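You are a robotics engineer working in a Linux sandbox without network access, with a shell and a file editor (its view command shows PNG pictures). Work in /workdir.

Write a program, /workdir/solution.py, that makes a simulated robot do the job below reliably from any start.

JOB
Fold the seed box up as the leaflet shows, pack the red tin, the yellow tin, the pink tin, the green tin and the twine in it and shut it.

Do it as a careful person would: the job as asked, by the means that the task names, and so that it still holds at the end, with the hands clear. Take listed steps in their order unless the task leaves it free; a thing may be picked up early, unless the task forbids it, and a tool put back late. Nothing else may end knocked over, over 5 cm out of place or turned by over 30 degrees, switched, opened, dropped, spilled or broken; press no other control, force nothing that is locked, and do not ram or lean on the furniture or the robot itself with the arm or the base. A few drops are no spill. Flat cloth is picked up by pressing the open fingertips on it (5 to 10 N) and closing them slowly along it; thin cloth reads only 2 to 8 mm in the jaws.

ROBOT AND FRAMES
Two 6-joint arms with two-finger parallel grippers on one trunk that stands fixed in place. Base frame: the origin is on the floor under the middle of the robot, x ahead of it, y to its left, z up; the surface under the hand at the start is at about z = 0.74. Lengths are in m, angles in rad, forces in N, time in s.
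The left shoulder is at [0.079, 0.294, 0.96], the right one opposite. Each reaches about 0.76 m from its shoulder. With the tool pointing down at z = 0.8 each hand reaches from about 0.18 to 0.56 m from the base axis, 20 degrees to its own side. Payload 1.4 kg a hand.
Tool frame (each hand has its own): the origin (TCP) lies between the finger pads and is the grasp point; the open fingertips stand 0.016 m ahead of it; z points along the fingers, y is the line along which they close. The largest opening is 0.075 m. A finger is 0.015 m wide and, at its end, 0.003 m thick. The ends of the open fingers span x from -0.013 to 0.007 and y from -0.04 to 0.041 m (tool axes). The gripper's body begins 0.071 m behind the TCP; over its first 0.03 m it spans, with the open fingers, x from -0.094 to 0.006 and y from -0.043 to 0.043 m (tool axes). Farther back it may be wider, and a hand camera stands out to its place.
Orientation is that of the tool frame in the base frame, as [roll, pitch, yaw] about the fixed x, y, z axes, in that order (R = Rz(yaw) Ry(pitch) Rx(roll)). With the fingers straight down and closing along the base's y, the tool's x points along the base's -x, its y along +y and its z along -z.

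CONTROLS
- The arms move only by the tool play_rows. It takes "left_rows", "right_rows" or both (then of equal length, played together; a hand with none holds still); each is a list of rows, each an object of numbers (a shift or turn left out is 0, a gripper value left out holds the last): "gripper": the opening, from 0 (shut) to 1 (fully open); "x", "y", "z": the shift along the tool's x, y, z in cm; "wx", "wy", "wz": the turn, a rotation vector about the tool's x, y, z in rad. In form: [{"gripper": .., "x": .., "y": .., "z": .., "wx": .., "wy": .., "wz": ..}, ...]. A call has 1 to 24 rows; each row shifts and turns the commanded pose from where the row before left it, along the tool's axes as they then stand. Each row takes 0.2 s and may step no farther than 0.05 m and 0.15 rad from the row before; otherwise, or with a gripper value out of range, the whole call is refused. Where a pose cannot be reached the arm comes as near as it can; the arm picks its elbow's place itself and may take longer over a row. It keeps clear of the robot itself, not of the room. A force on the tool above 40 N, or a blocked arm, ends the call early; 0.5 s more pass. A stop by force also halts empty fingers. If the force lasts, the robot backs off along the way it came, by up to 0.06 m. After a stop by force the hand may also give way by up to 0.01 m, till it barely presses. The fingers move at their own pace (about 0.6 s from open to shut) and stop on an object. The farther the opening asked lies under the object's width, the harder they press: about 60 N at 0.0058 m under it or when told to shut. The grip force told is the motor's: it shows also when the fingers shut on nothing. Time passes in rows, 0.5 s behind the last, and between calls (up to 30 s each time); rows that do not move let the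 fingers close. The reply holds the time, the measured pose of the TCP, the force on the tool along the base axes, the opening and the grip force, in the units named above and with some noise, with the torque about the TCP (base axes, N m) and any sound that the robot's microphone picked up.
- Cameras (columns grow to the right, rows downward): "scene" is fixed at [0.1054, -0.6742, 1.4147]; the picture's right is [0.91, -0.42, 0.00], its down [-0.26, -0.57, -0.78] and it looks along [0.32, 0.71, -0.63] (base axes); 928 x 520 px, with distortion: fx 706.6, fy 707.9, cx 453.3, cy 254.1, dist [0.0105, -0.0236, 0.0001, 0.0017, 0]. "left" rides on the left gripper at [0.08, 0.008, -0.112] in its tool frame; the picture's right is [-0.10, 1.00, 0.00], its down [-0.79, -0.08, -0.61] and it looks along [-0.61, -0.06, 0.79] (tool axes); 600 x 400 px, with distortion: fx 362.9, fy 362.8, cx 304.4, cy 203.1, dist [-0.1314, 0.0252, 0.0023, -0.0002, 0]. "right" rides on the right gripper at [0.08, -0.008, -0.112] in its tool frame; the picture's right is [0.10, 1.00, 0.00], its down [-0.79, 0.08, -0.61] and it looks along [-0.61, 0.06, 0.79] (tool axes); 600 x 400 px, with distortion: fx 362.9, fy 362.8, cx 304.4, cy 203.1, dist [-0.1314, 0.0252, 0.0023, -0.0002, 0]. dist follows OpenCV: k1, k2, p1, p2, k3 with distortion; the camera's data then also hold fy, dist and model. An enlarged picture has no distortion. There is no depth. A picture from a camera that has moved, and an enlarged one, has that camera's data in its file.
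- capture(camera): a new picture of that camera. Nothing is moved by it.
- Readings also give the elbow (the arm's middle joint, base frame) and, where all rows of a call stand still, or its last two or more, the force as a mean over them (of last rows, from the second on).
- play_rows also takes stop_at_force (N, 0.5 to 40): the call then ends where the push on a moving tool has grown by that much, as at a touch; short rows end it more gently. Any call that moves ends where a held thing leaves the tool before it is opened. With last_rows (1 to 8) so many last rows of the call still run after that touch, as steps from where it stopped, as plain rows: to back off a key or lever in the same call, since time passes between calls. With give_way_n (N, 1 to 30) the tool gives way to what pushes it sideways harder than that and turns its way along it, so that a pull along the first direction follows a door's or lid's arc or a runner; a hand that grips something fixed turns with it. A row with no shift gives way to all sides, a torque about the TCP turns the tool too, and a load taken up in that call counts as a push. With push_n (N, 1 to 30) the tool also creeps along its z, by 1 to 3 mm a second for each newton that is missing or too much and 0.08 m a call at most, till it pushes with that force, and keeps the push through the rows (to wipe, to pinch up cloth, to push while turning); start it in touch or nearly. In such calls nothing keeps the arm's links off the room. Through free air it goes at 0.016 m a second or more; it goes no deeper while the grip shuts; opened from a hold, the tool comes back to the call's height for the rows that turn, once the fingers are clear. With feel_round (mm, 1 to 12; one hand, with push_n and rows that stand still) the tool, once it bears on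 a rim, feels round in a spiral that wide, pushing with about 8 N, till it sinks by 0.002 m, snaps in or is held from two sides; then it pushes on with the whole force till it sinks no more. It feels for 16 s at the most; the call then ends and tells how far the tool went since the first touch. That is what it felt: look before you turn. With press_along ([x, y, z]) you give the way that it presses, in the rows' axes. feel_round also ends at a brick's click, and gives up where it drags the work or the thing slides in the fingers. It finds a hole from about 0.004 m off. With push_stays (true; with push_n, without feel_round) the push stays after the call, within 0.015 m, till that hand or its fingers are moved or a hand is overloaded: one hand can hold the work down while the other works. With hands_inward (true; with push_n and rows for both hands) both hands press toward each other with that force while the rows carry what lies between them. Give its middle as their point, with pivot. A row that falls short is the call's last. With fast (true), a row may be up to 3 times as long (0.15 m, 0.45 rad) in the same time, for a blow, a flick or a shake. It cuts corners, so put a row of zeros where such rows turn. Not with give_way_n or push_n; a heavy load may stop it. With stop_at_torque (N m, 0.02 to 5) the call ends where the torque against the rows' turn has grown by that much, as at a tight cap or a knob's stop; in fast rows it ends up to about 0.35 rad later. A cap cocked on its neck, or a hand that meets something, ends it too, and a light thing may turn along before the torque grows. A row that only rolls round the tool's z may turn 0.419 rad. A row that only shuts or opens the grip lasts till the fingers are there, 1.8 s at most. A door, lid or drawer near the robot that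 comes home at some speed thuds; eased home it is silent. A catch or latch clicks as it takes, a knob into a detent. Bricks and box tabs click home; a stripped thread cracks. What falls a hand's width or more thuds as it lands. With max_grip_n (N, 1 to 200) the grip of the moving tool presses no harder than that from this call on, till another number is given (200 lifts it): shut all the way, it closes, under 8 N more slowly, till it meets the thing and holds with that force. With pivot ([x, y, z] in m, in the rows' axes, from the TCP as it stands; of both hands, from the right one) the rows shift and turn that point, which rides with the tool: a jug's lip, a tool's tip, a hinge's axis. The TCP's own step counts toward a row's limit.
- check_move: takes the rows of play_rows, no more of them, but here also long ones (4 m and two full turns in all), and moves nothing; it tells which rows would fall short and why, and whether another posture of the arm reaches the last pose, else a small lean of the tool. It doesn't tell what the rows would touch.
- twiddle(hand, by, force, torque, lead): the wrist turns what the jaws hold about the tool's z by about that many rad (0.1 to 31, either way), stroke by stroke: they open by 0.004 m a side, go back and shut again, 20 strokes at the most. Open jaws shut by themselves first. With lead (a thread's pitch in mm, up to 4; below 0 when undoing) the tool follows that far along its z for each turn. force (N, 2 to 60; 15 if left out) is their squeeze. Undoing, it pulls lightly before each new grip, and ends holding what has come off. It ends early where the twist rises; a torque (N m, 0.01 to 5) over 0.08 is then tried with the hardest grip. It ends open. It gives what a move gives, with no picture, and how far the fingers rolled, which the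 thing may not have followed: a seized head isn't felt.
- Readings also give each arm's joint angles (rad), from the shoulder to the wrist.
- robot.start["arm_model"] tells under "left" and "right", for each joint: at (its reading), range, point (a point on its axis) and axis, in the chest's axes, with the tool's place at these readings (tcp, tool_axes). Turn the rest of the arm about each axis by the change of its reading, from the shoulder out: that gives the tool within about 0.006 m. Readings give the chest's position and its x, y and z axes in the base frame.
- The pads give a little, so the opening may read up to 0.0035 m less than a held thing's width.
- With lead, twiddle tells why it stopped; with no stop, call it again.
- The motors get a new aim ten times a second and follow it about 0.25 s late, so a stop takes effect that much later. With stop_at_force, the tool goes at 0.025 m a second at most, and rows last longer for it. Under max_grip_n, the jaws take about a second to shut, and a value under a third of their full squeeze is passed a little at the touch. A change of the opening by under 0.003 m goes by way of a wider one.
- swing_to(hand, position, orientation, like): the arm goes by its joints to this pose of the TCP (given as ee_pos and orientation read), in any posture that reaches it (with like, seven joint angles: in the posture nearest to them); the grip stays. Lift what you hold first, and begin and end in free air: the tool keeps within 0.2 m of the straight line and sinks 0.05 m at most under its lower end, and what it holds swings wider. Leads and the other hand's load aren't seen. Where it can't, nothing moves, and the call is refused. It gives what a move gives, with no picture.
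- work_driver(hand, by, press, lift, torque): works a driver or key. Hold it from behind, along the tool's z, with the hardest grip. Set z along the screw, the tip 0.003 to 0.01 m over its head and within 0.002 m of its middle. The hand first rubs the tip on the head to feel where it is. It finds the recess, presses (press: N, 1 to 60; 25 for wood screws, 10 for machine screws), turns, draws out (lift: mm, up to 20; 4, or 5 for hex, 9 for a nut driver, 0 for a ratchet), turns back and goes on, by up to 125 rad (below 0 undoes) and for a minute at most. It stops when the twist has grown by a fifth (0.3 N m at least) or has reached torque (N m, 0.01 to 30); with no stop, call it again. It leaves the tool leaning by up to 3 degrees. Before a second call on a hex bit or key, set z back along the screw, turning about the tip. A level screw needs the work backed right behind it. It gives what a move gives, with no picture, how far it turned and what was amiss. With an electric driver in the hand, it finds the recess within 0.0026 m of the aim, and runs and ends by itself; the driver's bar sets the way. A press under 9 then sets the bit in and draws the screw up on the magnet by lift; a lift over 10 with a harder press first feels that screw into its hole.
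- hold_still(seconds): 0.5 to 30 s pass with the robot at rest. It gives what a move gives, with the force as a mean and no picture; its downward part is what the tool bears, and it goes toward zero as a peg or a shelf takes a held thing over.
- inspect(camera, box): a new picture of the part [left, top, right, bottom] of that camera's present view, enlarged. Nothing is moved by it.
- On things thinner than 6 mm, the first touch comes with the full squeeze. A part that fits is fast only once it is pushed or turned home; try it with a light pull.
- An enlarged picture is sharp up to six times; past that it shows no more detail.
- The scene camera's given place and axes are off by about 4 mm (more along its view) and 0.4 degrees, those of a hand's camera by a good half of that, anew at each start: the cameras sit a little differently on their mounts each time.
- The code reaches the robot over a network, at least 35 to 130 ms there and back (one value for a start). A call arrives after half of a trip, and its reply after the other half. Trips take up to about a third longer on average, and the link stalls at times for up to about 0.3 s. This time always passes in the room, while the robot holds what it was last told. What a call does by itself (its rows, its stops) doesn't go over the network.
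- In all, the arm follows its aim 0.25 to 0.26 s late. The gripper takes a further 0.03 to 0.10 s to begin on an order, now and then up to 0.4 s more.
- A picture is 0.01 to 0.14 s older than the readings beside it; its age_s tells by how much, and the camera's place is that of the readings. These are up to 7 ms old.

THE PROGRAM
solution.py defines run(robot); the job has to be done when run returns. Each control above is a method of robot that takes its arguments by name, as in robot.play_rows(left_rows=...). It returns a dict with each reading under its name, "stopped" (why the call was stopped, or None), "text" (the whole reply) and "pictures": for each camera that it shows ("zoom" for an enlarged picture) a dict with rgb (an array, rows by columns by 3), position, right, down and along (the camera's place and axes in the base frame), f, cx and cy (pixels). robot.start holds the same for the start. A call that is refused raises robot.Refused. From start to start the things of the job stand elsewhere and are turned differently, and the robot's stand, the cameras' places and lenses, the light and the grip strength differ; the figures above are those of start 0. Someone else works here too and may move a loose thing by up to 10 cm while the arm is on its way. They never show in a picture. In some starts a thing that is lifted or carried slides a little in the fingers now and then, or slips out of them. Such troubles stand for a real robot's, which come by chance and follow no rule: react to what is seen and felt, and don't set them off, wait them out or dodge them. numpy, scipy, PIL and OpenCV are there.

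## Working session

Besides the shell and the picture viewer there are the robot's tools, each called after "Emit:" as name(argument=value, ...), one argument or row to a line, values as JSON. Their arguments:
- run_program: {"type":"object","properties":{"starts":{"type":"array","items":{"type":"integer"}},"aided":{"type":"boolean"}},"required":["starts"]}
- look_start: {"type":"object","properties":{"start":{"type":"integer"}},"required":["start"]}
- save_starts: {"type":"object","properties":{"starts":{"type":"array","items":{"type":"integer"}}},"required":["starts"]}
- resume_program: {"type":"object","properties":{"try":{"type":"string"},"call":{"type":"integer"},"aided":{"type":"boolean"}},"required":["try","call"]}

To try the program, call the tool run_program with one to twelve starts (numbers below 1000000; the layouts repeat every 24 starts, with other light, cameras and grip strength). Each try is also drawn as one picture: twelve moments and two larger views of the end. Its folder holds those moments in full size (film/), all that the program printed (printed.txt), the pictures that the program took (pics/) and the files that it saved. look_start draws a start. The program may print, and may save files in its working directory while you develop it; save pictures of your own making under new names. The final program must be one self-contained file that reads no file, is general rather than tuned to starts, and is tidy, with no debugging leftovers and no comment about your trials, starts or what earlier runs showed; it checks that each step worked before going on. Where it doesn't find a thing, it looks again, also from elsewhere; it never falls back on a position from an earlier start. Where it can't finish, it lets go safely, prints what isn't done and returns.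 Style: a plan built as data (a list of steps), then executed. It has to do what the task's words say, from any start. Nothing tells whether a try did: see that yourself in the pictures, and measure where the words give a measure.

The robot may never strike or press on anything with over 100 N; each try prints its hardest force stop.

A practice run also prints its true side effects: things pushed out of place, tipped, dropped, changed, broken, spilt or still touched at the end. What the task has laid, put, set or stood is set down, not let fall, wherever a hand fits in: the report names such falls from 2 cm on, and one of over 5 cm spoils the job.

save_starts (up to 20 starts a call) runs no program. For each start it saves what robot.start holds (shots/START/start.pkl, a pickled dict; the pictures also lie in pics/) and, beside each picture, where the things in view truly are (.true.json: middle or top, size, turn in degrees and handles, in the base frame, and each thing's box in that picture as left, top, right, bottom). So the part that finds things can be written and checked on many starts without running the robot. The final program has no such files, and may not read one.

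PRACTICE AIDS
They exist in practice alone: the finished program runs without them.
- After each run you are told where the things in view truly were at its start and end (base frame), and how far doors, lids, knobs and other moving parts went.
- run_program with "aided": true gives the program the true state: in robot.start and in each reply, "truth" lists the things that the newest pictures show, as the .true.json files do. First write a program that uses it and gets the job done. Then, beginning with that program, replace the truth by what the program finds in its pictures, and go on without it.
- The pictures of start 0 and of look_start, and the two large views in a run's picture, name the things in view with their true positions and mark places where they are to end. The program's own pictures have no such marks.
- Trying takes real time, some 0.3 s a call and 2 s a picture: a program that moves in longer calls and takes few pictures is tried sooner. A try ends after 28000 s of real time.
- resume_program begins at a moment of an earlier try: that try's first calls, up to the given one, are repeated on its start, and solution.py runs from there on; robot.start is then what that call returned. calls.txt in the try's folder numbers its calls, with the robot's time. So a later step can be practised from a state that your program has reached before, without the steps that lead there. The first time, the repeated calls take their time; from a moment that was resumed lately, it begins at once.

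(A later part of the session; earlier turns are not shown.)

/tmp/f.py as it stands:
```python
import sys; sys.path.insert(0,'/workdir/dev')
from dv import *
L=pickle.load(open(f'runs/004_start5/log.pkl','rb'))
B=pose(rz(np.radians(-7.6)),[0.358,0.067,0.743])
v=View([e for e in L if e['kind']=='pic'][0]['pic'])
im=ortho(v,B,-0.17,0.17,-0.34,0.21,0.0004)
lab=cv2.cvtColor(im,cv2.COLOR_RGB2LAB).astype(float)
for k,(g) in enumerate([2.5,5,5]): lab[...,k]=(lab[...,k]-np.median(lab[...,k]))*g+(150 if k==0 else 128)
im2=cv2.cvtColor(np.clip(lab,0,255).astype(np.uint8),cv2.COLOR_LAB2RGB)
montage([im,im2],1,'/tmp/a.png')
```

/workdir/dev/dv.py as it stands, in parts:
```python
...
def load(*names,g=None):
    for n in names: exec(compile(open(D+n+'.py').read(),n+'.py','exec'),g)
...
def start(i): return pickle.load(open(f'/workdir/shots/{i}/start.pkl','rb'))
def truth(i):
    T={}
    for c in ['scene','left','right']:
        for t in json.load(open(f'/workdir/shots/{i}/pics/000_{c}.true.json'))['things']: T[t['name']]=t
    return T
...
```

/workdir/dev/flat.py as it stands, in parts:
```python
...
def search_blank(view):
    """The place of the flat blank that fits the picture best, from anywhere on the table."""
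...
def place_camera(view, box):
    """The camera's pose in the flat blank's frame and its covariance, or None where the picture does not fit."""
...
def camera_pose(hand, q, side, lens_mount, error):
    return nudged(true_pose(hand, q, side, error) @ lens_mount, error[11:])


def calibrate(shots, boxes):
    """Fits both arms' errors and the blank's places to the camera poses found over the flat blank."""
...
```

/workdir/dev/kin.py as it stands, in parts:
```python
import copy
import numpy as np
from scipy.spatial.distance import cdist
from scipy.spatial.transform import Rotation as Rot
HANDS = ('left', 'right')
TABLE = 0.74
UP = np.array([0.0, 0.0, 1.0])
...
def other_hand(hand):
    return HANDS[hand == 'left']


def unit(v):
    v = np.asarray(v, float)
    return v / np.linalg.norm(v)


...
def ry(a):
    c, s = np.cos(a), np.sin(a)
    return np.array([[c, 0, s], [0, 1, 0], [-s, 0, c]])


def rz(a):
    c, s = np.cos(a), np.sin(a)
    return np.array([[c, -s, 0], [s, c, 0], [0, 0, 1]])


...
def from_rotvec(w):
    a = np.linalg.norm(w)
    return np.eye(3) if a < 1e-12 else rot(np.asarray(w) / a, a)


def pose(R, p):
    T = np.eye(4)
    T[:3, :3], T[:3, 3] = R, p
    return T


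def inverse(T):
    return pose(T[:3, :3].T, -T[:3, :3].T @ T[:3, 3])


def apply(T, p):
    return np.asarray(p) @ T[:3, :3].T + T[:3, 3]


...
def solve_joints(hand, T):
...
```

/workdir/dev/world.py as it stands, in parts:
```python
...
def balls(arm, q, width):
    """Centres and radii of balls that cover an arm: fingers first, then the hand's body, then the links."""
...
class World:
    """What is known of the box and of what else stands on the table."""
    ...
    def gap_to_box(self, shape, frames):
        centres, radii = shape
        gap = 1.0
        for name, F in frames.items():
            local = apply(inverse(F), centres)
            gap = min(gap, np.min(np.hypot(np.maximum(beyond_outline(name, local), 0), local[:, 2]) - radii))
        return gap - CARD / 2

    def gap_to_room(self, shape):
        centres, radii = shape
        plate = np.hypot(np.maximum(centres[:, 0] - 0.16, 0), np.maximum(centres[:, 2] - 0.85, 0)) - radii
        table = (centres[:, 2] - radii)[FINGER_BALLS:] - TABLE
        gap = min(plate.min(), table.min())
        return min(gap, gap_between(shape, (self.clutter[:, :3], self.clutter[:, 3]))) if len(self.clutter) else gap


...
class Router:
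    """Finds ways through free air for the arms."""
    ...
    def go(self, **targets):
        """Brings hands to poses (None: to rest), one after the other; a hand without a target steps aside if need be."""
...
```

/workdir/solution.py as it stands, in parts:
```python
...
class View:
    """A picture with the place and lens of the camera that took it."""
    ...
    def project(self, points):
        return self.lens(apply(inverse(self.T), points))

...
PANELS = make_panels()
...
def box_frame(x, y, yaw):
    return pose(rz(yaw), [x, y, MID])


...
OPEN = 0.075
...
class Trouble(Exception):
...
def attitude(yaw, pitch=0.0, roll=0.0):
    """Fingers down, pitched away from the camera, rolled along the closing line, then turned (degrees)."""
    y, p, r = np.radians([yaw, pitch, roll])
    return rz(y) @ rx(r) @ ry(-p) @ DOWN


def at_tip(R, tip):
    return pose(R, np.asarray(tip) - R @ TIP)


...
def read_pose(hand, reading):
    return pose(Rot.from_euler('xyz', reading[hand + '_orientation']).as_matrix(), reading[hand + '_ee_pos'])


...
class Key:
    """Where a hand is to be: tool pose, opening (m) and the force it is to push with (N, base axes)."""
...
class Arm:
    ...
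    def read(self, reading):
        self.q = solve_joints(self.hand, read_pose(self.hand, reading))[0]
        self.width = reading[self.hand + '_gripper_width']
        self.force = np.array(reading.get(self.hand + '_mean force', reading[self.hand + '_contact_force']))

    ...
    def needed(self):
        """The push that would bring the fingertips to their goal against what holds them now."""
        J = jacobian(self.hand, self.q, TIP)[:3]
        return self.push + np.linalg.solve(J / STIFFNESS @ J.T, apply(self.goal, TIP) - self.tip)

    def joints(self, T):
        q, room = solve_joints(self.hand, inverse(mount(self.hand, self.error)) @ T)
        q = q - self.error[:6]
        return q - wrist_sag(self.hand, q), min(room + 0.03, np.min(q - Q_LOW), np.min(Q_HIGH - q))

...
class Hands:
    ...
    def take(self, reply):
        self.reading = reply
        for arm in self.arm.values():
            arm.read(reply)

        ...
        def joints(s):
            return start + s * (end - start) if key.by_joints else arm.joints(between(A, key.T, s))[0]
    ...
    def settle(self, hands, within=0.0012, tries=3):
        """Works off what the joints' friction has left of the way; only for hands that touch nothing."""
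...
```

```bash
cd /workdir/dev; sed -i 's/return np.array(\[0.45 if hand == .left. else -0.45, -0.35, -0.05, 1.3, 0.0, 0.0\])/return np.array([0.7 if hand == '"'left'"' else -0.5, 0.05, 0.05, 1.3, 0.0, 0.0])/' world.py
cat > eyes.py <<'E'
class Eyes:
    """Takes pictures with the hands' cameras and keeps the world up to date from them."""

    def __init__(self, robot, hands, world, router):
        self.robot, self.hands, self.world, self.router = robot, hands, world, router
        self.mounts = {h: inverse(read_pose(h, robot.start)) @ View(robot.start['pictures'][h]).T for h in HANDS}

    def picture(self, hand):
        reply = self.robot.capture(camera=hand)
        self.hands.take(reply)
        arm = self.hands[hand]
        view = View(reply['pictures'][hand])
        view.posture = hand, arm.q.copy(), arm.side.copy(), self.mounts[hand]
        view.T = camera_pose(*view.posture, arm.error)
        view.hidden = [balls(a, a.q, a.width) for a in self.hands.arm.values()]
        if DEV: keep(self, view, reply)
        return view

    def viewpoint(self, hand, target, R, distance):
        """The tool pose from which the camera has the target in the free, upper half of its picture."""
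        lens = self.mounts[hand]
        return pose(R, target - R @ apply(lens, distance * unit([0, -0.25, 1])))

    def usable(self, hand, T, room=0.03):
        arm = self.hands[hand]
        q, reach = arm.joints(T)
        if reach < 0.1:
            return False
        shape = balls(arm, q, OPEN)
        return min(self.world.gap_to_room(shape), self.world.gap_to_box(shape, self.world.frames())) > room

    def spread_viewpoints(self, hand, count):
        """Views of the blank in postures as unlike each other as the arm allows."""
        chance, found = np.random.default_rng(1), []
        for _ in range(600):
            target = apply(self.world.box, [chance.uniform(-0.06, 0.06), chance.uniform(-0.2, 0.1), 0])
            R = attitude(chance.uniform(-130, 130), chance.uniform(-25, 20), chance.uniform(-25, 25))
            T = self.viewpoint(hand, target, R, chance.uniform(0.22, 0.3))
            q, reach = self.hands[hand].joints(T)
            if reach > 0.2 and T[2, 3] > TABLE + 0.12 and self.usable(hand, T):
                found.append((q, T))
        chosen = found[:1]
        while len(chosen) < min(count, len(found)):
            chosen.append(max(found, key=lambda f: min(np.linalg.norm((f[0] - c[0]) * [2, 2, 2, 1.5, 1.5, 0.6]) for c in chosen)))
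        return [T for _, T in sorted(chosen, key=lambda c: c[0][5])]

    def find_blank(self):
        places = [('left', 0.28, 0.1, 0), ('right', 0.28, -0.05, 0), ('left', 0.3, 0.25, 0), ('left', 0.35, 0.1, -60), ('right', 0.35, 0, 60)]
        for hand, x, y, yaw in places:
            self.router.go(**{hand: at_tip(attitude(yaw, -12), [x, y, 0.97]), other_hand(hand): None})
            view = self.picture(hand)
            box = search_blank(view)
            if place_camera(view, box):
                return box
        raise Trouble('the flat box was not found')

    def survey(self):
        """Finds the flat blank, and learns from pictures of it how the arms differ from their readings."""
        self.world.box = box_frame(0.33, 0.1, 0)
        self.world.box = self.find_blank()
        if DEV: self.world.box = true_box(self.hands.reading)
        shots, boxes = [], [self.world.box]
        for hand in HANDS[::-1]:
            self.router.go(**{other_hand(hand): None})
            for T in self.spread_viewpoints(hand, 9):
                self.router.go(**{hand: T})
                view = self.picture(hand)
                placed = place_camera(view, boxes[-1])
                if placed:
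                    shots.append(dict(posture=view.posture, box=len(boxes) - 1, camera=placed[0], spread=placed[1]))
        errors, boxes = calibrate(shots, boxes)
        for hand in HANDS:
            self.hands[hand].error = errors[hand]
        self.world.box = boxes[-1]
        if DEV: print(len(shots), 'shots', {h: (1000 * e).round() for h, e in errors.items()})
E
cat > job.py <<'E'
def cos_sin(degrees):
    return np.cos(np.radians(degrees)), np.sin(np.radians(degrees))


def key_in(F, R, place, point=(0, 0, 16), push=(0, 0, 0), grip=None, **how):
    """The key that puts a point of the tool (mm) at a place (mm) of the frame F; R and push are in that frame too."""
    point = np.array(point) / 1000
    T = F @ pose(R, np.array(place) / 1000 - R @ point)
    return Key(T, None if grip is None else grip / 1000, F[:3, :3] @ push, point, **how)


class Crease:
    """Keys for a hand that closes across a flat crease: x runs outward over the panel, z up (mm, degrees, N)."""

    def __init__(self, box, name, along, hand, flip, pitch):
        _, point, axis, _ = PANELS[name]
        self.local = pose(np.c_[np.cross(UP, axis), -axis, UP], point + np.abs(axis) * along / 1000)
        self.box, self.hand, self.flip, self.pitch = box, hand, flip, pitch

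    def finger(self, side, x, z, opening, lean, push, **how):
        R = ry(-np.radians(lean)) @ attitude(-90 * self.flip, self.pitch)
        point = (0.5 + np.clip(self.pitch, -5.5, 5.5), side * self.flip * opening / 2, 16)
        return key_in(self.box @ self.local, R, (x, 0, z), point, (push[0], 0, push[1]), **how)

    def outer(self, x, z, opening=75, lean=0, push=(0, 0), **how):
        return self.finger(1, x, z, opening, lean, push, **how)

    def inner(self, x, z, opening=75, lean=0, push=(0, 0), **how):
        return self.finger(-1, x, z, opening, lean, push, **how)


class Hold:
    """Shut fingers that pin a flat panel to the table."""

    def __init__(self, hand, spot, R):
        self.hand, self.spot, self.R = hand, spot, R
        self.corner = min(((x, y, 16) for x in (-5, 6) for y in (-2, 2)), key=lambda c: R[2] @ c)

    def key(self, box, height, force=0, **how):
        back = -self.R[:, 2] * height * 0.5 * [1, 1, 0]
        return key_in(box, self.R, np.array([*self.spot, 1.5 + height]) + back, self.corner, (0, 0, -force), grip=0, **how)


class Job:
    def __init__(self, robot):
        self.robot, self.hands, self.world = robot, Hands(robot), World()
        self.router = Router(self.hands, self.world)
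        self.eyes = Eyes(robot, self.hands, self.world, self.router)
        self.hold = None

    def move(self, hand, *keys, **options):
        self.hands.move({hand: list(keys)}, **options)
        if DEV: rep(self, hand)

    def sweep(self, hand, keys):
        """How much room (m) a hand has along its keys, from its joints' ends and from the room; and what it sweeps."""
        arm, shapes, room = self.hands[hand], [], 1.0
        for key in keys:
            q, reach = arm.joints(key.T)
            if reach < 0.03:
                return -1.0, None
            shapes.append(balls(arm, q, OPEN if key.grip is None else key.grip))
            room = min(room, reach / 10, self.world.gap_to_room(shapes[-1]) + 0.005)
        return room, tuple(np.concatenate(part) for part in zip(*shapes))

    def holds(self, hand, spots, states):
        """The ways in which a hand can pin the box, with the room that each leaves, its cost and its shape."""
        arm, box, found = self.hands[hand], self.world.box, []
        frames = [self.world.frames(**state) for state in states]
        for (*spot, cost), bearing, lean, spin in product(spots, range(0, 360, 30), (20, 35, 50), range(0, 360, 90)):
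            hold = Hold(hand, spot, rz(np.radians(bearing)) @ ry(np.radians(lean)) @ attitude(spin))
            q, reach = arm.joints(hold.key(box, 0).T)
            if reach > 0.05 and arm.joints(hold.key(box, 50).T)[1] > 0.03:
                shape = balls(arm, q, 0.0)
                room = min(reach / 10, self.world.gap_to_room(shape) + 0.005)
                if room > 0.008:
                    high = shape[0][:, 2] - shape[1] > TABLE + 0.022
                    room = min([room] + [self.world.gap_to_box((shape[0][high], shape[1][high]), f) + 0.005 for f in frames])
                    found.append((room, cost + (lean - 20) * 1e-4, hold, shape))
        return [f for f in found if f[0] > 0.008]

    def arrange(self, options, spots, states):
        """Of the options (cost, hand, keys, stance) the stance with most room, and the other hand's hold to go with it."""
        ranked = []
        for cost, hand, keys, stance in options:
            room, swept = self.sweep(hand, keys)
            if room > 0.003:
                ranked.append((min(room, 0.02) - cost, room, cost, hand, swept, stance))
        best, holds = (-1.0, None, None), {}
        for score, room, cost, hand, swept, stance in sorted(ranked, key=lambda r: -r[0]):
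            if score <= best[0]:
                break
            if not spots:
                return stance, None
            if hand not in holds:
                holds[hand] = self.holds(other_hand(hand), spots, states)
            tree = cKDTree(swept[0])
            for hold_room, hold_cost, hold, shape in holds[hand]:
                least = min(room, hold_room, 0.02)
                if least - cost - hold_cost > best[0]:
                    distance, index = tree.query(shape[0], 12)
                    least = min(least, np.min(distance - swept[1][index] - shape[1][:, None]) - 0.005)
                    if least > 0.002 and least - cost - hold_cost > best[0]:
                        best = (least - cost - hold_cost, stance, hold)
        if best[1] is None:
            raise Trouble('the hands cannot get at the box where it lies')
        if DEV: print('arrange', round(best[0], 4), {k: v for k, v in vars(best[1]).items() if np.ndim(v) == 0}, best[2].spot, best[2].R[:, 2].round(2) * 10)
        return best[1:]

    def open_to(self, hand, opening):
        arm = self.hands[hand]
        if abs(arm.width - opening / 1000) > 0.004:
            self.hands.move({hand: [Key(arm.goal, opening / 1000, rest=3)]}, max_grip_n=200)

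    def pin(self, hold, force=20):
        box, hand = self.world.box, hold.hand
        self.hands.move({hand: [hold.key(box, 20, speed=0.1), hold.key(box, 6, speed=0.04)]})
        self.hands.settle([hand], within=0.002, tries=2)
        self.move(hand, hold.key(box, 0, speed=0.015), hold.key(box, 0, 3, rest=1), hold.key(box, 0, force / 2), hold.key(box, 0, force, rest=1))
        self.hold = hold, box

    def unpin(self):
        if self.hold:
            hold, box = self.hold
            self.hands.move({hold.hand: [hold.key(box, 0, 8), hold.key(box, 0, rest=1), hold.key(box, 50, speed=0.08)]})
            self.hold = None

    def lift_edge(self, crease, length):
        """Pinches the panel's edge, with the inner finger on the card before the crease, and rolls the hand inward."""
        hand, x = crease.hand, length + 5.5 - 75
        self.hands.move({hand: [crease.inner(x, 20, lean=-3, grip=75), crease.inner(x, 6, lean=-3, speed=0.04)]})
        self.hands.settle([hand])
        touch = [crease.inner(x, 1.5, lean=-2.5, push=(0, -f), speed=0.015, rest=r) for f, r in ((0, 0), (3, 1), (10, 0))]
        self.move(hand, *touch)
        self.move(hand, crease.inner(x, 1.5, 75, -2.5, (0, -10), grip=0, rest=4), max_grip_n=4)
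        opening = self.hands[hand].width * 1000
        x = length - opening
        self.move(hand, crease.inner(x, 1.5, opening, 1, (0, -18), speed=0.04))
        self.move(hand, crease.inner(x, 1.5, opening, 1, (0, -22), rest=1), crease.inner(x, 1.5, opening, 34, (0, -22), speed=0.07), max_grip_n=15)
        opening = self.hands[hand].width * 1000
        self.move(hand, crease.inner(x, 1.5, opening, 34, (0, -6)), crease.inner(x, 1.5, 75, 34, (0, -3), grip=75, rest=1), max_grip_n=200)
        self.move(hand, crease.outer(length + 12, 45, speed=0.1))

    @staticmethod
    def fold_keys(crease, length, start, peak, strength):
        """The outer finger takes a raised panel by its edge, stands it up and bends it over to the peak angle."""
        c, s = cos_sin(start)
        radius, drop = length - 12, min(length * s, 12)
        keys = [crease.outer(length * c + 9, max(length * s - drop, 1), grip=75), crease.outer(length * c + 1, max(length * s - drop, 1), speed=0.03)]
        for angle in [a for a in (start + 1, 30, 42, 55, 70) if start < a < peak]:
            c, s = cos_sin(angle)
            push = strength * np.array([np.interp(angle, (0, 30, 55, 90), (-4, -5, -5.8, -4)), np.interp(angle, (30, 55, 90), (2.8, 0.8, -0.5))])
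            keys.append(crease.outer(length * c + 1.5 * s, max(length * s - max(drop, angle / 6), 1), push=push, speed=0.04))
        for angle in list(range(90, int(peak) - 5, 15)) + [peak]:
            c, s = cos_sin(angle)
            opening = np.interp(angle, (70, 105), (75, 35))
            force = strength * np.interp(angle, (90, 120), (4, 3.5))
            push = force * np.array([-s - 0.15 * c, c - 0.15 * s])
            keys.append(crease.outer(radius * c + 1.5 * s, radius * s - 1.5 * c, opening, push=push, grip=opening, speed=0.05))
        return keys

    @staticmethod
    def leave_keys(crease, length, peak):
        keys = []
        for angle in np.linspace(peak, min(peak - 55, 80), 5)[1:]:
            c, s = cos_sin(angle)
            keys.append(crease.outer((length - 10) * c + 3 * s, (length - 10) * s - 3 * c, 35, speed=0.08))
        return keys + [crease.outer(length * c + 8, length + 25, 35, speed=0.1)]

    def raise_panel(self, name, length, alongs, spots, strength, peak):
        options = []
        for (along, cost), hand, flip, pitch in product(alongs, HANDS, (1, -1), (0, 15, -15, 30, -30)):
            crease = Crease(self.world.box, name, along, hand, flip, pitch)
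            keys = self.fold_keys(crease, length, 10, peak, strength)[::2] + self.leave_keys(crease, length, peak)[::2]
            keys += [crease.inner(-18, 1.5, lean=34), crease.outer(length + 12, 45)]
            options.append((cost + abs(pitch) * 3e-4, hand, keys, crease))
        crease, hold = self.arrange(options, spots, [{name: 90}])
        hand = crease.hand
        self.open_to(hold.hand, 0)
        self.open_to(hand, 75)
        self.router.go(**{hold.hand: hold.key(self.world.box, 50).T, hand: crease.outer(length + 12, 45).T})
        self.look(hand)
        self.pin(hold)
        for _ in range(4):
            if self.world.fold[name] > 6:
                break
            crease.box = self.world.box
            self.lift_edge(crease, length)
            self.look(hand)
        else:
            raise Trouble(f'the {name} could not be lifted')
        for peak in ((125, 140, 150, 160, 170) if DEV else ()):
            crease.box = self.world.box
            keys = self.fold_keys(crease, length, self.world.fold[name], peak, strength)
            self.hands.move({hand: [crease.outer(length + 12, 45), keys[0]]})
            self.hands.settle([hand])
            for k in keys[1:]: self.move(hand, k)
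            self.move(hand, *self.leave_keys(crease, length, peak))
            self.look(hand)
            if self.world.fold[name] > 85:
                break
        self.unpin()

    def survey(self):
        self.eyes.survey()

    def side(self, name):
        sign = 1 if name == 'far side' else -1
        spots = [(sign * u, v, abs(u - 40) * 2e-5 + abs(v) * 2e-5) for u in (-30, 10, 50) for v in (-100, -60, 60, 100)]
        self.raise_panel(name, 51.5, [(0, 0), (30, 0.001), (-30, 0.001), (55, 0.002), (-55, 0.002)], spots, 1.0, 150)
E
cat > dbg.py <<'E'
import pickle, time, builtins, os, glob, traceback
DEV=True; GAUGE=100.0
_LOG=open('log.txt','w')
def print(*a,**k): builtins.print(*a,file=_LOG,flush=True)
np.set_printoptions(precision=1, suppress=True, linewidth=200)
NAMES={'left side':'far side','right side':'near side','left front ear':'far front ear','left back ear':'far back ear','right front ear':'near front ear','right back ear':'near back ear','front wall':'front','wall top':'top','inner wall':'inner','back wall':'back','lid':'lid','lid flap':'flap','left lid wing':'far wing','right lid wing':'near wing'}
short=lambda n:n if ' ' not in n else ''.join(w[0] for w in n.split()).upper()
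LAST={}
def true_folds(r): return {NAMES[t['name'][9:]]:t['now'] for t in r.get('truth') or [] if t['name'].startswith('seed box') and t['name'][9:] in NAMES}
def true_box(r):
    b={t['name']:t for t in r.get('truth') or []}.get('seed box')
    return b and box_frame(b['centre'][0],b['centre'][1],np.radians(b['yaw']-180))
def tr(r):
    out=[]; b={t['name']:t for t in r.get('truth') or []}.get('seed box')
    if b:
        s=f"box {b['centre'][0]*1000:.0f} {b['centre'][1]*1000:.0f} {b['yaw']%360-180:.0f}"+(f" tilt {b['tilt']}" if b['tilt'] else '')
        if LAST.get('box')!=s: out.append(s); LAST['box']=s
    for n,a in true_folds(r).items():
        if abs(LAST.get(n,0)-a)>1.0: out.append(f"{short(n)}={a:.0f}"); LAST[n]=a
    return ' '.join(out)
def rep(J,h,label=''):
    H=J.hands; B=J.world.box; a=H[h]; t=apply(inverse(B)@a.T,a.point)*1000; g=apply(inverse(B)@a.goal,a.point)*1000
    f=lambda v:' '.join(f'{x:.0f}' for x in v).replace('-0 ','0 ')
    print(f"[{H.reading['time_s']:.0f}]{label} {h[0].upper()} {f(t)} e {f(t-g)} w{a.width*1000:.0f} n {f(B[:3,:3].T@a.needed())} |",tr(H.reading),*[l for l in H.reading['text'].split('\n') if 'click' in l or 'thud' in l])
def keep(E,view,reply):
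    v=copy.copy(view); n=len(glob.glob('v*.pkl'))
    pickle.dump(dict(view=vars(v),box=E.world.box,fold=dict(E.world.fold),true_box=true_box(reply),true_fold=true_folds(reply),truth=reply.get('truth'),time=reply['time_s'],errors={h:E.hands[h].error for h in HANDS}),open(f'v{n:03}.pkl','wb'))
def snap(J,r=0.22,c=(0,0,0.03)):
    v=SCENE[0]; p=apply(J.world.box,c); u=v.project(p); k=r*v.f[0]/np.linalg.norm(p-v.T[:3,3])
    J.robot.inspect(camera='scene',box=[int(max(0,u[0]-k)),int(max(0,u[1]-k*.56)),int(min(927,u[0]+k)),int(min(519,u[1]+k*.56))])
SCENE=[]
def true_look(J,hand,*a,**k):
    J.eyes.picture(hand); r=J.hands.reading
    J.world.fold.update(true_folds(r))
    if true_box(r) is not None: J.world.box=true_box(r)
    print('look',tr(r))
class Counted:
    def __init__(s,robot,n=0): s.r=robot; s.n=n; s.start=robot.start; s.Refused=robot.Refused
    def __getattr__(s,k):
        def f(**a): s.n+=1; return getattr(s.r,k)(**a)
        return f
def dev_run(robot,plan,until=99):
    here=os.path.basename(os.getcwd()); st=here.split('start')[-1]; first=0; t=robot.start['time_s']; R=Counted(robot)
    if t>0:
        def key(p): return abs(float(p.split('_')[-1][:-4])-t)
        best=min(sorted(glob.glob(f'/workdir/runs/*_start{st}/ck_*.pkl'))[::-1],key=key); c=pickle.load(open(best,'rb')); print('resume',best,t)
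        R.start=c['start']; R.n=c['n']; J=Job(R); first=c['step']
        for h in HANDS: vars(J.hands[h]).update(c['arms'][h])
        vars(J.world).update(c['world']); vars(J).update(c['job']); J.hands.take(robot.start)
    else: J=Job(R)
    SCENE.append(View(R.start['pictures']['scene']))
    for k,(title,step,*args) in enumerate(plan):
        if k<first or k>=until: continue
        print('==',k,title); t0=time.process_time()
        try: getattr(J,step)(*args)
        except Exception:
            print(traceback.format_exc()[-700:]); break
        J.hands.take(R.hold_still(seconds=0.5))
        job={k:v for k,v in vars(J).items() if k not in('robot','hands','world','router','eyes','hold')}
        pickle.dump(dict(start=R.start,n=R.n,step=k+1,arms={h:vars(J.hands[h]) for h in HANDS},world=vars(J.world),job=job),open(f"ck_{k+1}_{J.hands.reading['time_s']}.pkl",'wb'))
        print(f"-- call {R.n} t {J.hands.reading['time_s']:.0f} cpu {time.process_time()-t0:.0f}")
E
cat > d1.py <<'E'
Job.look=true_look
PLAN=[('survey','survey'),('far side','side','far side')]
def run(robot): dev_run(robot,PLAN)
E
sed -i 's/^import copy$/import copy\nfrom itertools import product/; s/^from scipy.spatial.distance import cdist/from scipy.spatial import cKDTree\nfrom scipy.spatial.distance import cdist/' kin.py
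cat > mk <<'E'
#!/bin/bash
cd /workdir/dev; for f in kin cam box mot world flat eyes job dbg "$@"; do cat $f.py; echo; echo; done > ../solution.py; python3 -m py_compile ../solution.py
E
cat > fake.py <<'E'
import sys; sys.path.insert(0,'/workdir/dev')
import dv, numpy as np
from dv import *
class Fake:
    """Moves exactly as told; for catching slips of the pen and poses out of reach."""
    Refused=type('Refused',(Exception,),{})
    def __init__(s,i):
        s.start=dv.start(i); s.start['truth']=list(dv.truth(i).values()); s.r=dict(s.start); s.n=0
        s.T={h:pose(Rot.from_euler('xyz',s.r[h+'_orientation']).as_matrix(),s.r[h+'_ee_pos']) for h in HANDS}
    def play_rows(s,**k):
        s.r=dict(s.r); s.n+=1
        for h in HANDS:
            for row in k.get(h+'_rows',[]):
                s.T[h]=s.T[h]@pose(from_rotvec([row.get(a,0) for a in('wx','wy','wz')]),[row.get(a,0)/100 for a in 'xyz'])
                if 'gripper' in row: s.r[h+'_gripper_width']=max(row['gripper']*.075,0.055 if k.get('max_grip_n')==4 else 0)
            s.r[h+'_ee_pos']=s.T[h][:3,3].tolist(); s.r[h+'_orientation']=Rot.from_matrix(s.T[h][:3,:3]).as_euler('xyz').tolist()
        s.r['time_s']+=0.6+0.2*max(len(k.get(h+'_rows',[])) for h in HANDS); return s.r
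    def hold_still(s,seconds): return s.r
    def capture(s,camera): return s.r
    def inspect(s,camera,box): return dict(pictures={'zoom':s.start['pictures'][camera]})
if __name__=='__main__':
    os.makedirs('/tmp/f',exist_ok=True); os.chdir('/tmp/f'); os.system('rm -f *.pkl'); g={}; exec(compile(open('/workdir/solution.py').read(),'solution.py','exec'),g)
    g['keep']=lambda *a:None; g['rep']=lambda *a:None; g['pickle']=type('P',(),{'dump':lambda *a:None})
    def survey(J): J.world.box=g['true_box'](J.hands.reading)
    g['Job'].survey=survey
    exec(open('/workdir/dev/fakehook.py').read(),g)
    for i in sys.argv[1:]:
        f=Fake(int(i)); g['print']('#### start',i); g['run'](f)
    os.system('cat log.txt')
E
cat > fakehook.py <<'E'
def _look(J,hand,*a,**k): pass
Job.look=_look
_le=Job.lift_edge
def _lift(J,c,L):
    _le(J,c,L); n=[k for k,p in PANELS.items() if np.allclose(np.cross(UP,p[2]),c.local[:3,0]) and abs((p[1]-c.local[:3,3])@c.local[:3,0])<1e-6 and 'ear' not in k][0]; J.world.fold[n]=10; J._n=n
Job.lift_edge=_lift
_fk=Job.leave_keys
def _unpin(J,f=Job.unpin):
    f(J)
    if getattr(J,'_n',None): J.world.fold[J._n]=88; J._n=None
Job.unpin=_unpin
E
./mk d1 && python3 fake.py 5 4 2 10 9
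```

```text
#### start 5
== 0 survey
-- call 1 t 0 cpu 0
== 1 far side
arrange 0.0164 {'hand': 'left', 'flip': 1, 'pitch': 0} [10, -100] [ 3.   1.7 -9.4]
-- call 92 t 100 cpu 1
#### start 4
== 0 survey
-- call 1 t 0 cpu 0
== 1 far side
arrange 0.0174 {'hand': 'left', 'flip': -1, 'pitch': 0} [-30, -60] [ 3.   1.7 -9.4]
-- call 93 t 103 cpu 1
#### start 2
== 0 survey
-- call 1 t 0 cpu 0
== 1 far side
arrange 0.0174 {'hand': 'left', 'flip': -1, 'pitch': 0} [-30, -60] [ 3.   1.7 -9.4]
-- call 93 t 103 cpu 2
#### start 10
== 0 survey
-- call 1 t 0 cpu 0
== 1 far side
arrange 0.0174 {'hand': 'left', 'flip': -1, 'pitch': 0} [-30, -60] [ 3.   1.7 -9.4]
-- call 93 t 104 cpu 2
#### start 9
== 0 survey
-- call 1 t 0 cpu 0
== 1 far side
arrange 0.0164 {'hand': 'left', 'flip': -1, 'pitch': 0} [10, -100] [ 1.7  3.  -9.4]
-- call 93 t 101 cpu 1
```

Emit:
run_program(
  starts=[5,4,10],
  aided=true,
)

```text
start 5: the program ran to its end; ended at 3 s after 3 calls; force stops 0; side effects: none; picture: runs/012_start5/film.png
truly, at the start (base frame, m): seed box middle [0.358, 0.067, 0.741], turned 172.0 degrees; red tin middle [0.574, -0.141, 0.755], turned 143.0 degrees; seed box inside top [0.357, 0.065, 0.743], turned 172.0 degrees; yellow tin middle [0.582, -0.076, 0.755], turned 160.0 degrees; pink tin middle [0.59, -0.01, 0.755], turned 177.0 degrees; green tin middle [0.598, 0.055, 0.755], turned -166.0 degrees; twine middle [0.606, 0.121, 0.756], turned 83.0 degrees; seed box front wall middle [0.371, 0.168, 0.741], turned to -0.0 degrees (shut 90.0, open 0.0); seed box wall top middle [0.375, 0.197, 0.741], turned to -0.0 degrees (shut 90.0, open 0.0); seed box inner wall middle [0.379, 0.225, 0.741], turned to -0.0 degrees (shut 90.0, open 0.0); seed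 box right front ear middle [0.25, 0.185, 0.741], turned to -0.0 degrees (shut 90.0, open 0.0); red sock middle [0.314, -0.519, 0.767]; seed box left front ear middle [0.492, 0.153, 0.741], turned to -0.0 degrees (shut 90.0, open 0.0); seed box right side middle [0.237, 0.083, 0.741], turned to 0.0 degrees (shut 90.0, open 0.0); dark wooden tray middle [0.378, -0.515, 0.76], turned -90.0 degrees; seed box left side middle [0.479, 0.051, 0.741], turned to 0.0 degrees (shut 90.0, open 0.0)
truly, at the end (base frame, m): seed box middle [0.358, 0.067, 0.741], turned 172.0 degrees; red tin middle [0.574, -0.141, 0.755], turned 143.0 degrees; seed box inside top [0.357, 0.065, 0.743], turned 172.0 degrees; yellow tin middle [0.582, -0.076, 0.755], turned 160.0 degrees; pink tin middle [0.59, -0.01, 0.755], turned 177.0 degrees; green tin middle [0.598, 0.055, 0.755], turned -166.0 degrees; twine middle [0.606, 0.121, 0.756], turned 83.0 degrees; seed box right side middle [0.237, 0.083, 0.741], turned to 0.0 degrees (shut 90.0, open 0.0); seed box right front ear middle [0.25, 0.185, 0.741], turned to -0.0 degrees (shut 90.0, open 0.0); red sock middle [0.314, -0.519, 0.767]; seed box front wall middle [0.371, 0.168, 0.741], turned to -0.0 degrees (shut 90.0, open 0.0); seed box wall top middle [0.375, 0.197, 0.741], turned to -0.0 degrees (shut 90.0, open 0.0); seed box right back ear middle [0.223, -0.018, 0.741], turned to 0.0 degrees (shut 90.0, open 0.0); seed box back wall middle [0.344, -0.034, 0.741], turned to -0.0 degrees (shut 90.0, open 0.0); seed box inner wall middle [0.379, 0.225, 0.741], turned to -0.0 degrees (shut 90.0, open 0.0); dark wooden tray middle [0.378, -0.515, 0.76], turned -90.0 degrees
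truly, parts that move: seed box front wall turns from 90 (shut) to 0 (open) degrees: -0 at the start, -0 to -0 on the way, -0 at the end; seed box wall top turns from 90 (shut) to 0 (open) degrees: -0 at the start, -0 to -0 on the way, -0 at the end; seed box inner wall turns from 90 (shut) to 0 (open) degrees: -0 at the start, -0 to -0 on the way, -0 at the end; seed box right front ear turns from 90 (shut) to 0 (open) degrees: -0 at the start, -0 to -0 on the way, -0 at the end; seed box left front ear turns from 90 (shut) to 0 (open) degrees: -0 at the start, -0 to -0 on the way, -0 at the end; seed box right side turns from 90 (shut) to 0 (open) degrees: 0 at the start, 0 to 0 on the way, 0 at the end; seed box left side turns from 90 (shut) to 0 (open) degrees: 0 at the start, 0 to 0 on the way, 0 at the end; seed box right back ear turns from 90 (shut) to 0 (open) degrees: 0 at the start, 0 to 0 on the way, 0 at the end

start 4: the program ran to its end; ended at 3 s after 3 calls; force stops 0; side effects: none; picture: runs/012_start4/film.png
truly, at the start (base frame, m): seed box middle [0.357, 0.262, 0.741], turned -179.0 degrees; red tin middle [0.573, 0.266, 0.755], turned -26.0 degrees; seed box inside top [0.358, 0.26, 0.743], turned -179.0 degrees; yellow tin middle [0.578, 0.2, 0.755], turned -9.0 degrees; pink tin middle [0.583, 0.134, 0.755], turned 8.0 degrees; green tin middle [0.588, 0.068, 0.755], turned 25.0 degrees; twine middle [0.593, 0.003, 0.756], turned -86.0 degrees; red sock middle [0.264, -0.369, 0.767]; dark wooden tray middle [0.328, -0.365, 0.76], turned -90.0 degrees; red sock middle [0.397, -0.365, 0.765]; seed box front wall middle [0.355, 0.364, 0.741], turned to -0.0 degrees (shut 90.0, open 0.0); hand towel middle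 [0.34, -0.166, 0.76]; seed box right side middle [0.235, 0.259, 0.741], turned to 0.0 degrees (shut 90.0, open 0.0); seed box wall top middle [0.354, 0.393, 0.741], turned to -0.0 degrees (shut 90.0, open 0.0); seed box back wall middle [0.36, 0.16, 0.741], turned to -0.0 degrees (shut 90.0, open 0.0); seed box right front ear middle [0.233, 0.361, 0.741], turned to -0.0 degrees (shut 90.0, open 0.0)
truly, at the end (base frame, m): seed box middle [0.357, 0.262, 0.741], turned -179.0 degrees; red tin middle [0.573, 0.266, 0.755], turned -26.0 degrees; seed box inside top [0.358, 0.26, 0.743], turned -179.0 degrees; yellow tin middle [0.578, 0.2, 0.755], turned -9.0 degrees; pink tin middle [0.583, 0.134, 0.755], turned 8.0 degrees; green tin middle [0.588, 0.068, 0.755], turned 25.0 degrees; twine middle [0.593, 0.003, 0.756], turned -86.0 degrees; seed box right lid wing middle [0.251, 0.057, 0.741], turned to 0.0 degrees (shut 90.0, open 0.0); seed box right back ear middle [0.238, 0.157, 0.741], turned to 0.0 degrees (shut 90.0, open 0.0); seed box lid middle [0.363, 0.063, 0.741], turned to 0.0 degrees (shut 90.0, open 0.0); seed box back wall middle [0.36, 0.16, 0.741], turned to -0.0 degrees (shut 90.0, open 0.0); red sock middle [0.264, -0.369, 0.767]; dark wooden tray middle [0.328, -0.365, 0.76], turned -90.0 degrees; seed box lid flap middle [0.365, -0.03, 0.741], turned to 0.0 degrees (shut 90.0, open 0.0); red sock middle [0.397, -0.365, 0.765]; seed box right side middle [0.235, 0.259, 0.741], turned to 0.0 degrees (shut 90.0, open 0.0)
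truly, parts that move: seed box front wall turns from 90 (shut) to 0 (open) degrees: -0 at the start, -0 to -0 on the way, -0 at the end; seed box right side turns from 90 (shut) to 0 (open) degrees: 0 at the start, 0 to 0 on the way, 0 at the end; seed box wall top turns from 90 (shut) to 0 (open) degrees: -0 at the start, -0 to -0 on the way, -0 at the end; seed box back wall turns from 90 (shut) to 0 (open) degrees: -0 at the start, -0 to -0 on the way, -0 at the end; seed box right front ear turns from 90 (shut) to 0 (open) degrees: -0 at the start, -0 to -0 on the way, -0 at the end; seed box right lid wing turns from 90 (shut) to 0 (open) degrees: 0 at the start, 0 to 0 on the way, 0 at the end; seed box right back ear turns from 90 (shut) to 0 (open) degrees: 0 at the start, 0 to 0 on the way, 0 at the end; seed box lid turns from 90 (shut) to 0 (open) degrees: 0 at the start, 0 to 0 on the way, 0 at the end

start 10: the program ran to its end; ended at 4 s after 3 calls; force stops 0; side effects: none; picture: runs/012_start10/film.png
truly, at the start (base frame, m): seed box middle [0.392, 0.126, 0.741], turned 161.0 degrees; red tin middle [0.635, 0.097, 0.755], turned -31.0 degrees; seed box inside top [0.391, 0.125, 0.743], turned 161.0 degrees; yellow tin middle [0.634, 0.031, 0.755], turned -14.0 degrees; pink tin middle [0.633, -0.035, 0.755], turned 3.0 degrees; green tin middle [0.633, -0.101, 0.755], turned 20.0 degrees; twine middle [0.632, -0.167, 0.756], turned -91.0 degrees; seed box lid flap middle [0.296, -0.149, 0.741], turned to 0.0 degrees (shut 90.0, open 0.0); seed box right side middle [0.277, 0.167, 0.741], turned to 0.0 degrees (shut 90.0, open 0.0); seed box lid middle [0.326, -0.062, 0.741], turned to 0.0 degrees (shut 90.0,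 open 0.0); seed box right front ear middle [0.311, 0.263, 0.741], turned to -0.0 degrees (shut 90.0, open 0.0); seed box front wall middle [0.426, 0.223, 0.741], turned to -0.0 degrees (shut 90.0, open 0.0); seed box wall top middle [0.435, 0.25, 0.741], turned to -0.0 degrees (shut 90.0, open 0.0); seed box inner wall middle [0.445, 0.277, 0.741], turned to -0.0 degrees (shut 90.0, open 0.0); hand towel middle [0.39, -0.267, 0.76]; seed box left lid wing middle [0.43, -0.102, 0.741], turned to 0.0 degrees (shut 90.0, open 0.0)
truly, at the end (base frame, m): seed box middle [0.392, 0.126, 0.741], turned 161.0 degrees; red tin middle [0.635, 0.097, 0.755], turned -31.0 degrees; seed box inside top [0.391, 0.125, 0.743], turned 161.0 degrees; yellow tin middle [0.634, 0.031, 0.755], turned -14.0 degrees; pink tin middle [0.633, -0.035, 0.755], turned 3.0 degrees; green tin middle [0.633, -0.101, 0.755], turned 20.0 degrees; twine middle [0.632, -0.167, 0.756], turned -91.0 degrees; seed box right back ear middle [0.243, 0.07, 0.741], turned to 0.0 degrees (shut 90.0, open 0.0); seed box right side middle [0.277, 0.167, 0.741], turned to 0.0 degrees (shut 90.0, open 0.0); red sock middle [0.314, -0.469, 0.767]; seed box back wall middle [0.358, 0.03, 0.741], turned to -0.0 degrees (shut 90.0, open 0.0); dark wooden tray middle [0.378, -0.465, 0.76], turned -90.0 degrees; seed box right lid wing middle [0.22, -0.028, 0.741], turned to 0.0 degrees (shut 90.0, open 0.0); red sock middle [0.447, -0.465, 0.765]; seed box right front ear middle [0.311, 0.263, 0.741], turned to -0.0 degrees (shut 90.0, open 0.0); seed box lid middle [0.326, -0.062, 0.741], turned to 0.0 degrees (shut 90.0, open 0.0)
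truly, parts that move: seed box lid flap turns from 90 (shut) to 0 (open) degrees: 0 at the start, 0 to 0 on the way, 0 at the end; seed box right side turns from 90 (shut) to 0 (open) degrees: 0 at the start, 0 to 0 on the way, 0 at the end; seed box lid turns from 90 (shut) to 0 (open) degrees: 0 at the start, 0 to 0 on the way, 0 at the end; seed box right front ear turns from 90 (shut) to 0 (open) degrees: -0 at the start, -0 to -0 on the way, -0 at the end; seed box front wall turns from 90 (shut) to 0 (open) degrees: -0 at the start, -0 to -0 on the way, -0 at the end; seed box wall top turns from 90 (shut) to 0 (open) degrees: -0 at the start, -0 to -0 on the way, -0 at the end; seed box inner wall turns from 90 (shut) to 0 (open) degrees: -0 at the start, -0 to -0 on the way, -0 at the end; seed box left lid wing turns from 90 (shut) to 0 (open) degrees: 0 at the start, 0 to 0 on the way, 0 at the end
```

```bash
cd /workdir; cat > dev/lg <<'E'
#!/bin/bash
# lg RUN starts...
r=$1; shift; for s in "$@"; do echo "== $s"; cat /workdir/runs/${r}_start$s/log.txt | cut -c1-260; done
E
dev/lg 012 5
```

```text
== 5
== 0 survey
~~~~~~~~~~~~~^^
  File "solution.py", line 776, in find_blank
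    view = self.picture(hand)
  File "solution.py", line 735, in picture
    self.hands.take(reply)
    ~~~~~~~~~~~~~~~^^^^^^^
  File "solution.py", line 353, in take
    arm.read(reply)
    ~~~~~~~~^^^^^^^
  File "solution.py", line 294, in read
    self.q = solve_joints(self.hand, read_pose(self.hand, reading))[0]
                                     ~~~~~~~~~^^^^^^^^^^^^^^^^^^^^
  File "solution.py", line 256, in read_pose
    return pose(Rot.from_euler('xyz', reading[hand + '_orientation']).as_matrix(), reading[hand + '_ee_pos'])
                                      ~~~~~~~^^^^^^^^^^^^^^^^^^^^^^^
KeyError: 'left_orientation'
```

```bash
cd /workdir/dev; python3 - <<'E'
s=open('eyes.py').read()
s=s.replace('''        self.hands.take(reply)
        arm = self.hands[hand]
        view = View(reply['pictures'][hand])
        view.posture = hand, arm.q.copy(), arm.side.copy(), self.mounts[hand]
''','''        arm, view = self.hands[hand], View(reply['pictures'][hand])
        view.posture = hand, solve_joints(hand, view.T @ inverse(self.mounts[hand]))[0], arm.side.copy(), self.mounts[hand]
''')
s=s.replace("self.world.box = true_box(self.hands.reading)","self.world.box = true_box(self.robot.start)")
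open('eyes.py','w').write(s)
s=open('dbg.py').read()
s=s.replace("time=reply['time_s']","time=E.hands.reading['time_s']").replace("    v=copy.copy(view); n=","    E.reply=reply; v=copy.copy(view); n=").replace("J.eyes.picture(hand); r=J.hands.reading","J.eyes.picture(hand); r=J.eyes.reply")
s=s.replace("    return b and box_frame(","    return None if b is None else box_frame(")
open('dbg.py','w').write(s)
E
./mk d1
```

```text
(no output)
```

Emit:
run_program(
  starts=[5,4],
  aided=true,
)

```text
start 5: the program ran to its end; ended at 215 s after 155 calls; force stops 1, the hardest at 40 N; side effects: none; picture: runs/013_start5/film.png
truly, at the start (base frame, m): seed box middle [0.358, 0.067, 0.741], turned 172.0 degrees; red tin middle [0.574, -0.141, 0.755], turned 143.0 degrees; seed box inside top [0.357, 0.065, 0.743], turned 172.0 degrees; yellow tin middle [0.582, -0.076, 0.755], turned 160.0 degrees; pink tin middle [0.59, -0.01, 0.755], turned 177.0 degrees; green tin middle [0.598, 0.055, 0.755], turned -166.0 degrees; twine middle [0.606, 0.121, 0.756], turned 83.0 degrees; seed box front wall middle [0.371, 0.168, 0.741], turned to -0.0 degrees (shut 90.0, open 0.0); seed box wall top middle [0.375, 0.197, 0.741], turned to -0.0 degrees (shut 90.0, open 0.0); seed box inner wall middle [0.379, 0.225, 0.741], turned to -0.0 degrees (shut 90.0, open 0.0); seed box right front ear middle [0.25, 0.185, 0.741], turned to -0.0 degrees (shut 90.0, open 0.0); red sock middle [0.314, -0.519, 0.767]; seed box left front ear middle [0.492, 0.153, 0.741], turned to -0.0 degrees (shut 90.0, open 0.0); seed box right side middle [0.237, 0.083, 0.741], turned to 0.0 degrees (shut 90.0, open 0.0); dark wooden tray middle [0.378, -0.515, 0.76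], turned -90.0 degrees; seed box left side middle [0.479, 0.051, 0.741], turned to 0.0 degrees (shut 90.0, open 0.0)
truly, at the end (base frame, m): seed box middle [0.233, 0.033, 0.741], turned -164.0 degrees; red tin middle [0.574, -0.141, 0.755], turned 143.0 degrees; seed box inside top [0.234, 0.031, 0.743], turned -164.0 degrees; yellow tin middle [0.582, -0.076, 0.755], turned 160.0 degrees; pink tin middle [0.59, -0.01, 0.755], turned 177.0 degrees; green tin middle [0.598, 0.055, 0.755], turned -166.0 degrees; twine middle [0.606, 0.121, 0.756], turned 83.0 degrees; seed box left side middle [0.35, 0.067, 0.747], turned to 11.5 degrees (shut 90.0, open 0.0); seed box left back ear middle [0.379, -0.031, 0.747], turned to 0.1 degrees (shut 90.0, open 0.0); seed box left front ear middle [0.321, 0.165, 0.747], turned to 0.1 degrees (shut 90.0, open 0.0); seed box back wall middle [0.262, -0.065, 0.741], turned to 0.0 degrees (shut 90.0, open 0.0); seed box front wall middle [0.205, 0.131, 0.742], turned to 0.1 degrees (shut 90.0, open 0.0); seed box left lid wing middle [0.397, -0.13, 0.742], turned to 0.4 degrees (shut 90.0, open 0.0); seed box lid middle [0.289, -0.158, 0.741], turned to 0.0 degrees (shut 90.0, open 0.0); seed box wall top middle [0.197, 0.159, 0.742], turned to -0.0 degrees (shut 90.0, open 0.0); seed box right side middle [0.116, -0.001, 0.741], turned to -0.2 degrees (shut 90.0, open 0.0)
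truly, parts that move: seed box front wall turns from 90 (shut) to 0 (open) degrees: -0 at the start, -0 to 0.1 on the way, 0.1 at the end; seed box wall top turns from 90 (shut) to 0 (open) degrees: -0 at the start, -0 to -0 on the way, -0 at the end; seed box inner wall turns from 90 (shut) to 0 (open) degrees: -0 at the start, -0 to -0 on the way, -0 at the end; seed box right front ear turns from 90 (shut) to 0 (open) degrees: -0 at the start, -0 to -0 on the way, -0 at the end; seed box left front ear turns from 90 (shut) to 0 (open) degrees: -0 at the start, -0 to 0.1 on the way, 0.1 at the end; seed box right side turns from 90 (shut) to 0 (open) degrees: 0 at the start, -0.2 to 0.3 on the way, -0.2 at the end; seed box left side turns from 90 (shut) to 0 (open) degrees: 0 at the start, 0 to 48.8 on the way, 11.5 at the end; seed box right back ear turns from 90 (shut) to 0 (open) degrees: 0 at the start, 0 to 0.5 on the way, 0.5 at the end

start 4: the program ran to its end; ended at 176 s after 95 calls; force stops 10, the hardest at 57 N; side effects: none; picture: runs/013_start4/film.png
truly, at the start (base frame, m): seed box middle [0.357, 0.262, 0.741], turned -179.0 degrees; red tin middle [0.573, 0.266, 0.755], turned -26.0 degrees; seed box inside top [0.358, 0.26, 0.743], turned -179.0 degrees; yellow tin middle [0.578, 0.2, 0.755], turned -9.0 degrees; pink tin middle [0.583, 0.134, 0.755], turned 8.0 degrees; green tin middle [0.588, 0.068, 0.755], turned 25.0 degrees; twine middle [0.593, 0.003, 0.756], turned -86.0 degrees; red sock middle [0.264, -0.369, 0.767]; dark wooden tray middle [0.328, -0.365, 0.76], turned -90.0 degrees; red sock middle [0.397, -0.365, 0.765]; seed box front wall middle [0.355, 0.364, 0.741], turned to -0.0 degrees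 (shut 90.0, open 0.0); hand towel middle [0.34, -0.166, 0.76]; seed box right side middle [0.235, 0.259, 0.741], turned to 0.0 degrees (shut 90.0, open 0.0); seed box wall top middle [0.354, 0.393, 0.741], turned to -0.0 degrees (shut 90.0, open 0.0); seed box back wall middle [0.36, 0.16, 0.741], turned to -0.0 degrees (shut 90.0, open 0.0); seed box right front ear middle [0.233, 0.361, 0.741], turned to -0.0 degrees (shut 90.0, open 0.0)
truly, at the end (base frame, m): seed box middle [0.403, 0.22, 0.741], turned 180.0 degrees; red tin middle [0.586, 0.266, 0.755], turned -28.0 degrees; seed box inside top [0.403, 0.218, 0.743], turned 180.0 degrees; yellow tin middle [0.588, 0.2, 0.755], turned -11.0 degrees; pink tin middle [0.59, 0.134, 0.755], turned 6.0 degrees; twine middle [0.594, 0.002, 0.756], turned -89.0 degrees; seed box back wall middle [0.402, 0.118, 0.741], turned to 0.0 degrees (shut 90.0, open 0.0); seed box left front ear middle [0.526, 0.322, 0.742], turned to -0.0 degrees (shut 90.0, open 0.0); seed box left side middle [0.525, 0.219, 0.742], turned to 0.3 degrees (shut 90.0, open 0.0); seed box right side middle [0.281, 0.221, 0.742], turned to 0.1 degrees (shut 90.0, open 0.0); seed box right back ear middle [0.28, 0.119, 0.742], turned to 0.1 degrees (shut 90.0, open 0.0); seed box front wall middle [0.404, 0.322, 0.741], turned to -0.0 degrees (shut 90.0, open 0.0); seed box wall top middle [0.404, 0.351, 0.742], turned to 0.8 degrees (shut 90.0, open 0.0); seed box inner wall middle [0.404, 0.38, 0.742], turned to 0.0 degrees (shut 90.0, open 0.0); seed box right front ear middle [0.282, 0.323, 0.742], turned to 0.1 degrees (shut 90.0, open 0.0); seed box left back ear middle [0.524, 0.118, 0.742], turned to 0.3 degrees (shut 90.0, open 0.0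)
truly, parts that move: seed box front wall turns from 90 (shut) to 0 (open) degrees: -0 at the start, -0.1 to -0 on the way, -0 at the end; seed box right side turns from 90 (shut) to 0 (open) degrees: 0 at the start, 0 to 0.1 on the way, 0.1 at the end; seed box wall top turns from 90 (shut) to 0 (open) degrees: -0 at the start, -0.2 to 0.8 on the way, 0.8 at the end; seed box back wall turns from 90 (shut) to 0 (open) degrees: -0 at the start, -0 to 0.1 on the way, 0 at the end; seed box right front ear turns from 90 (shut) to 0 (open) degrees: -0 at the start, -0 to 0.1 on the way, 0.1 at the end; seed box right lid wing turns from 90 (shut) to 0 (open) degrees: 0 at the start, 0 to 0 on the way, 0 at the end; seed box right back ear turns from 90 (shut) to 0 (open) degrees: 0 at the start, 0 to 0.1 on the way, 0.1 at the end; seed box lid turns from 90 (shut) to 0 (open) degrees: 0 at the start, 0 to 0 on the way, -0 at the end
```

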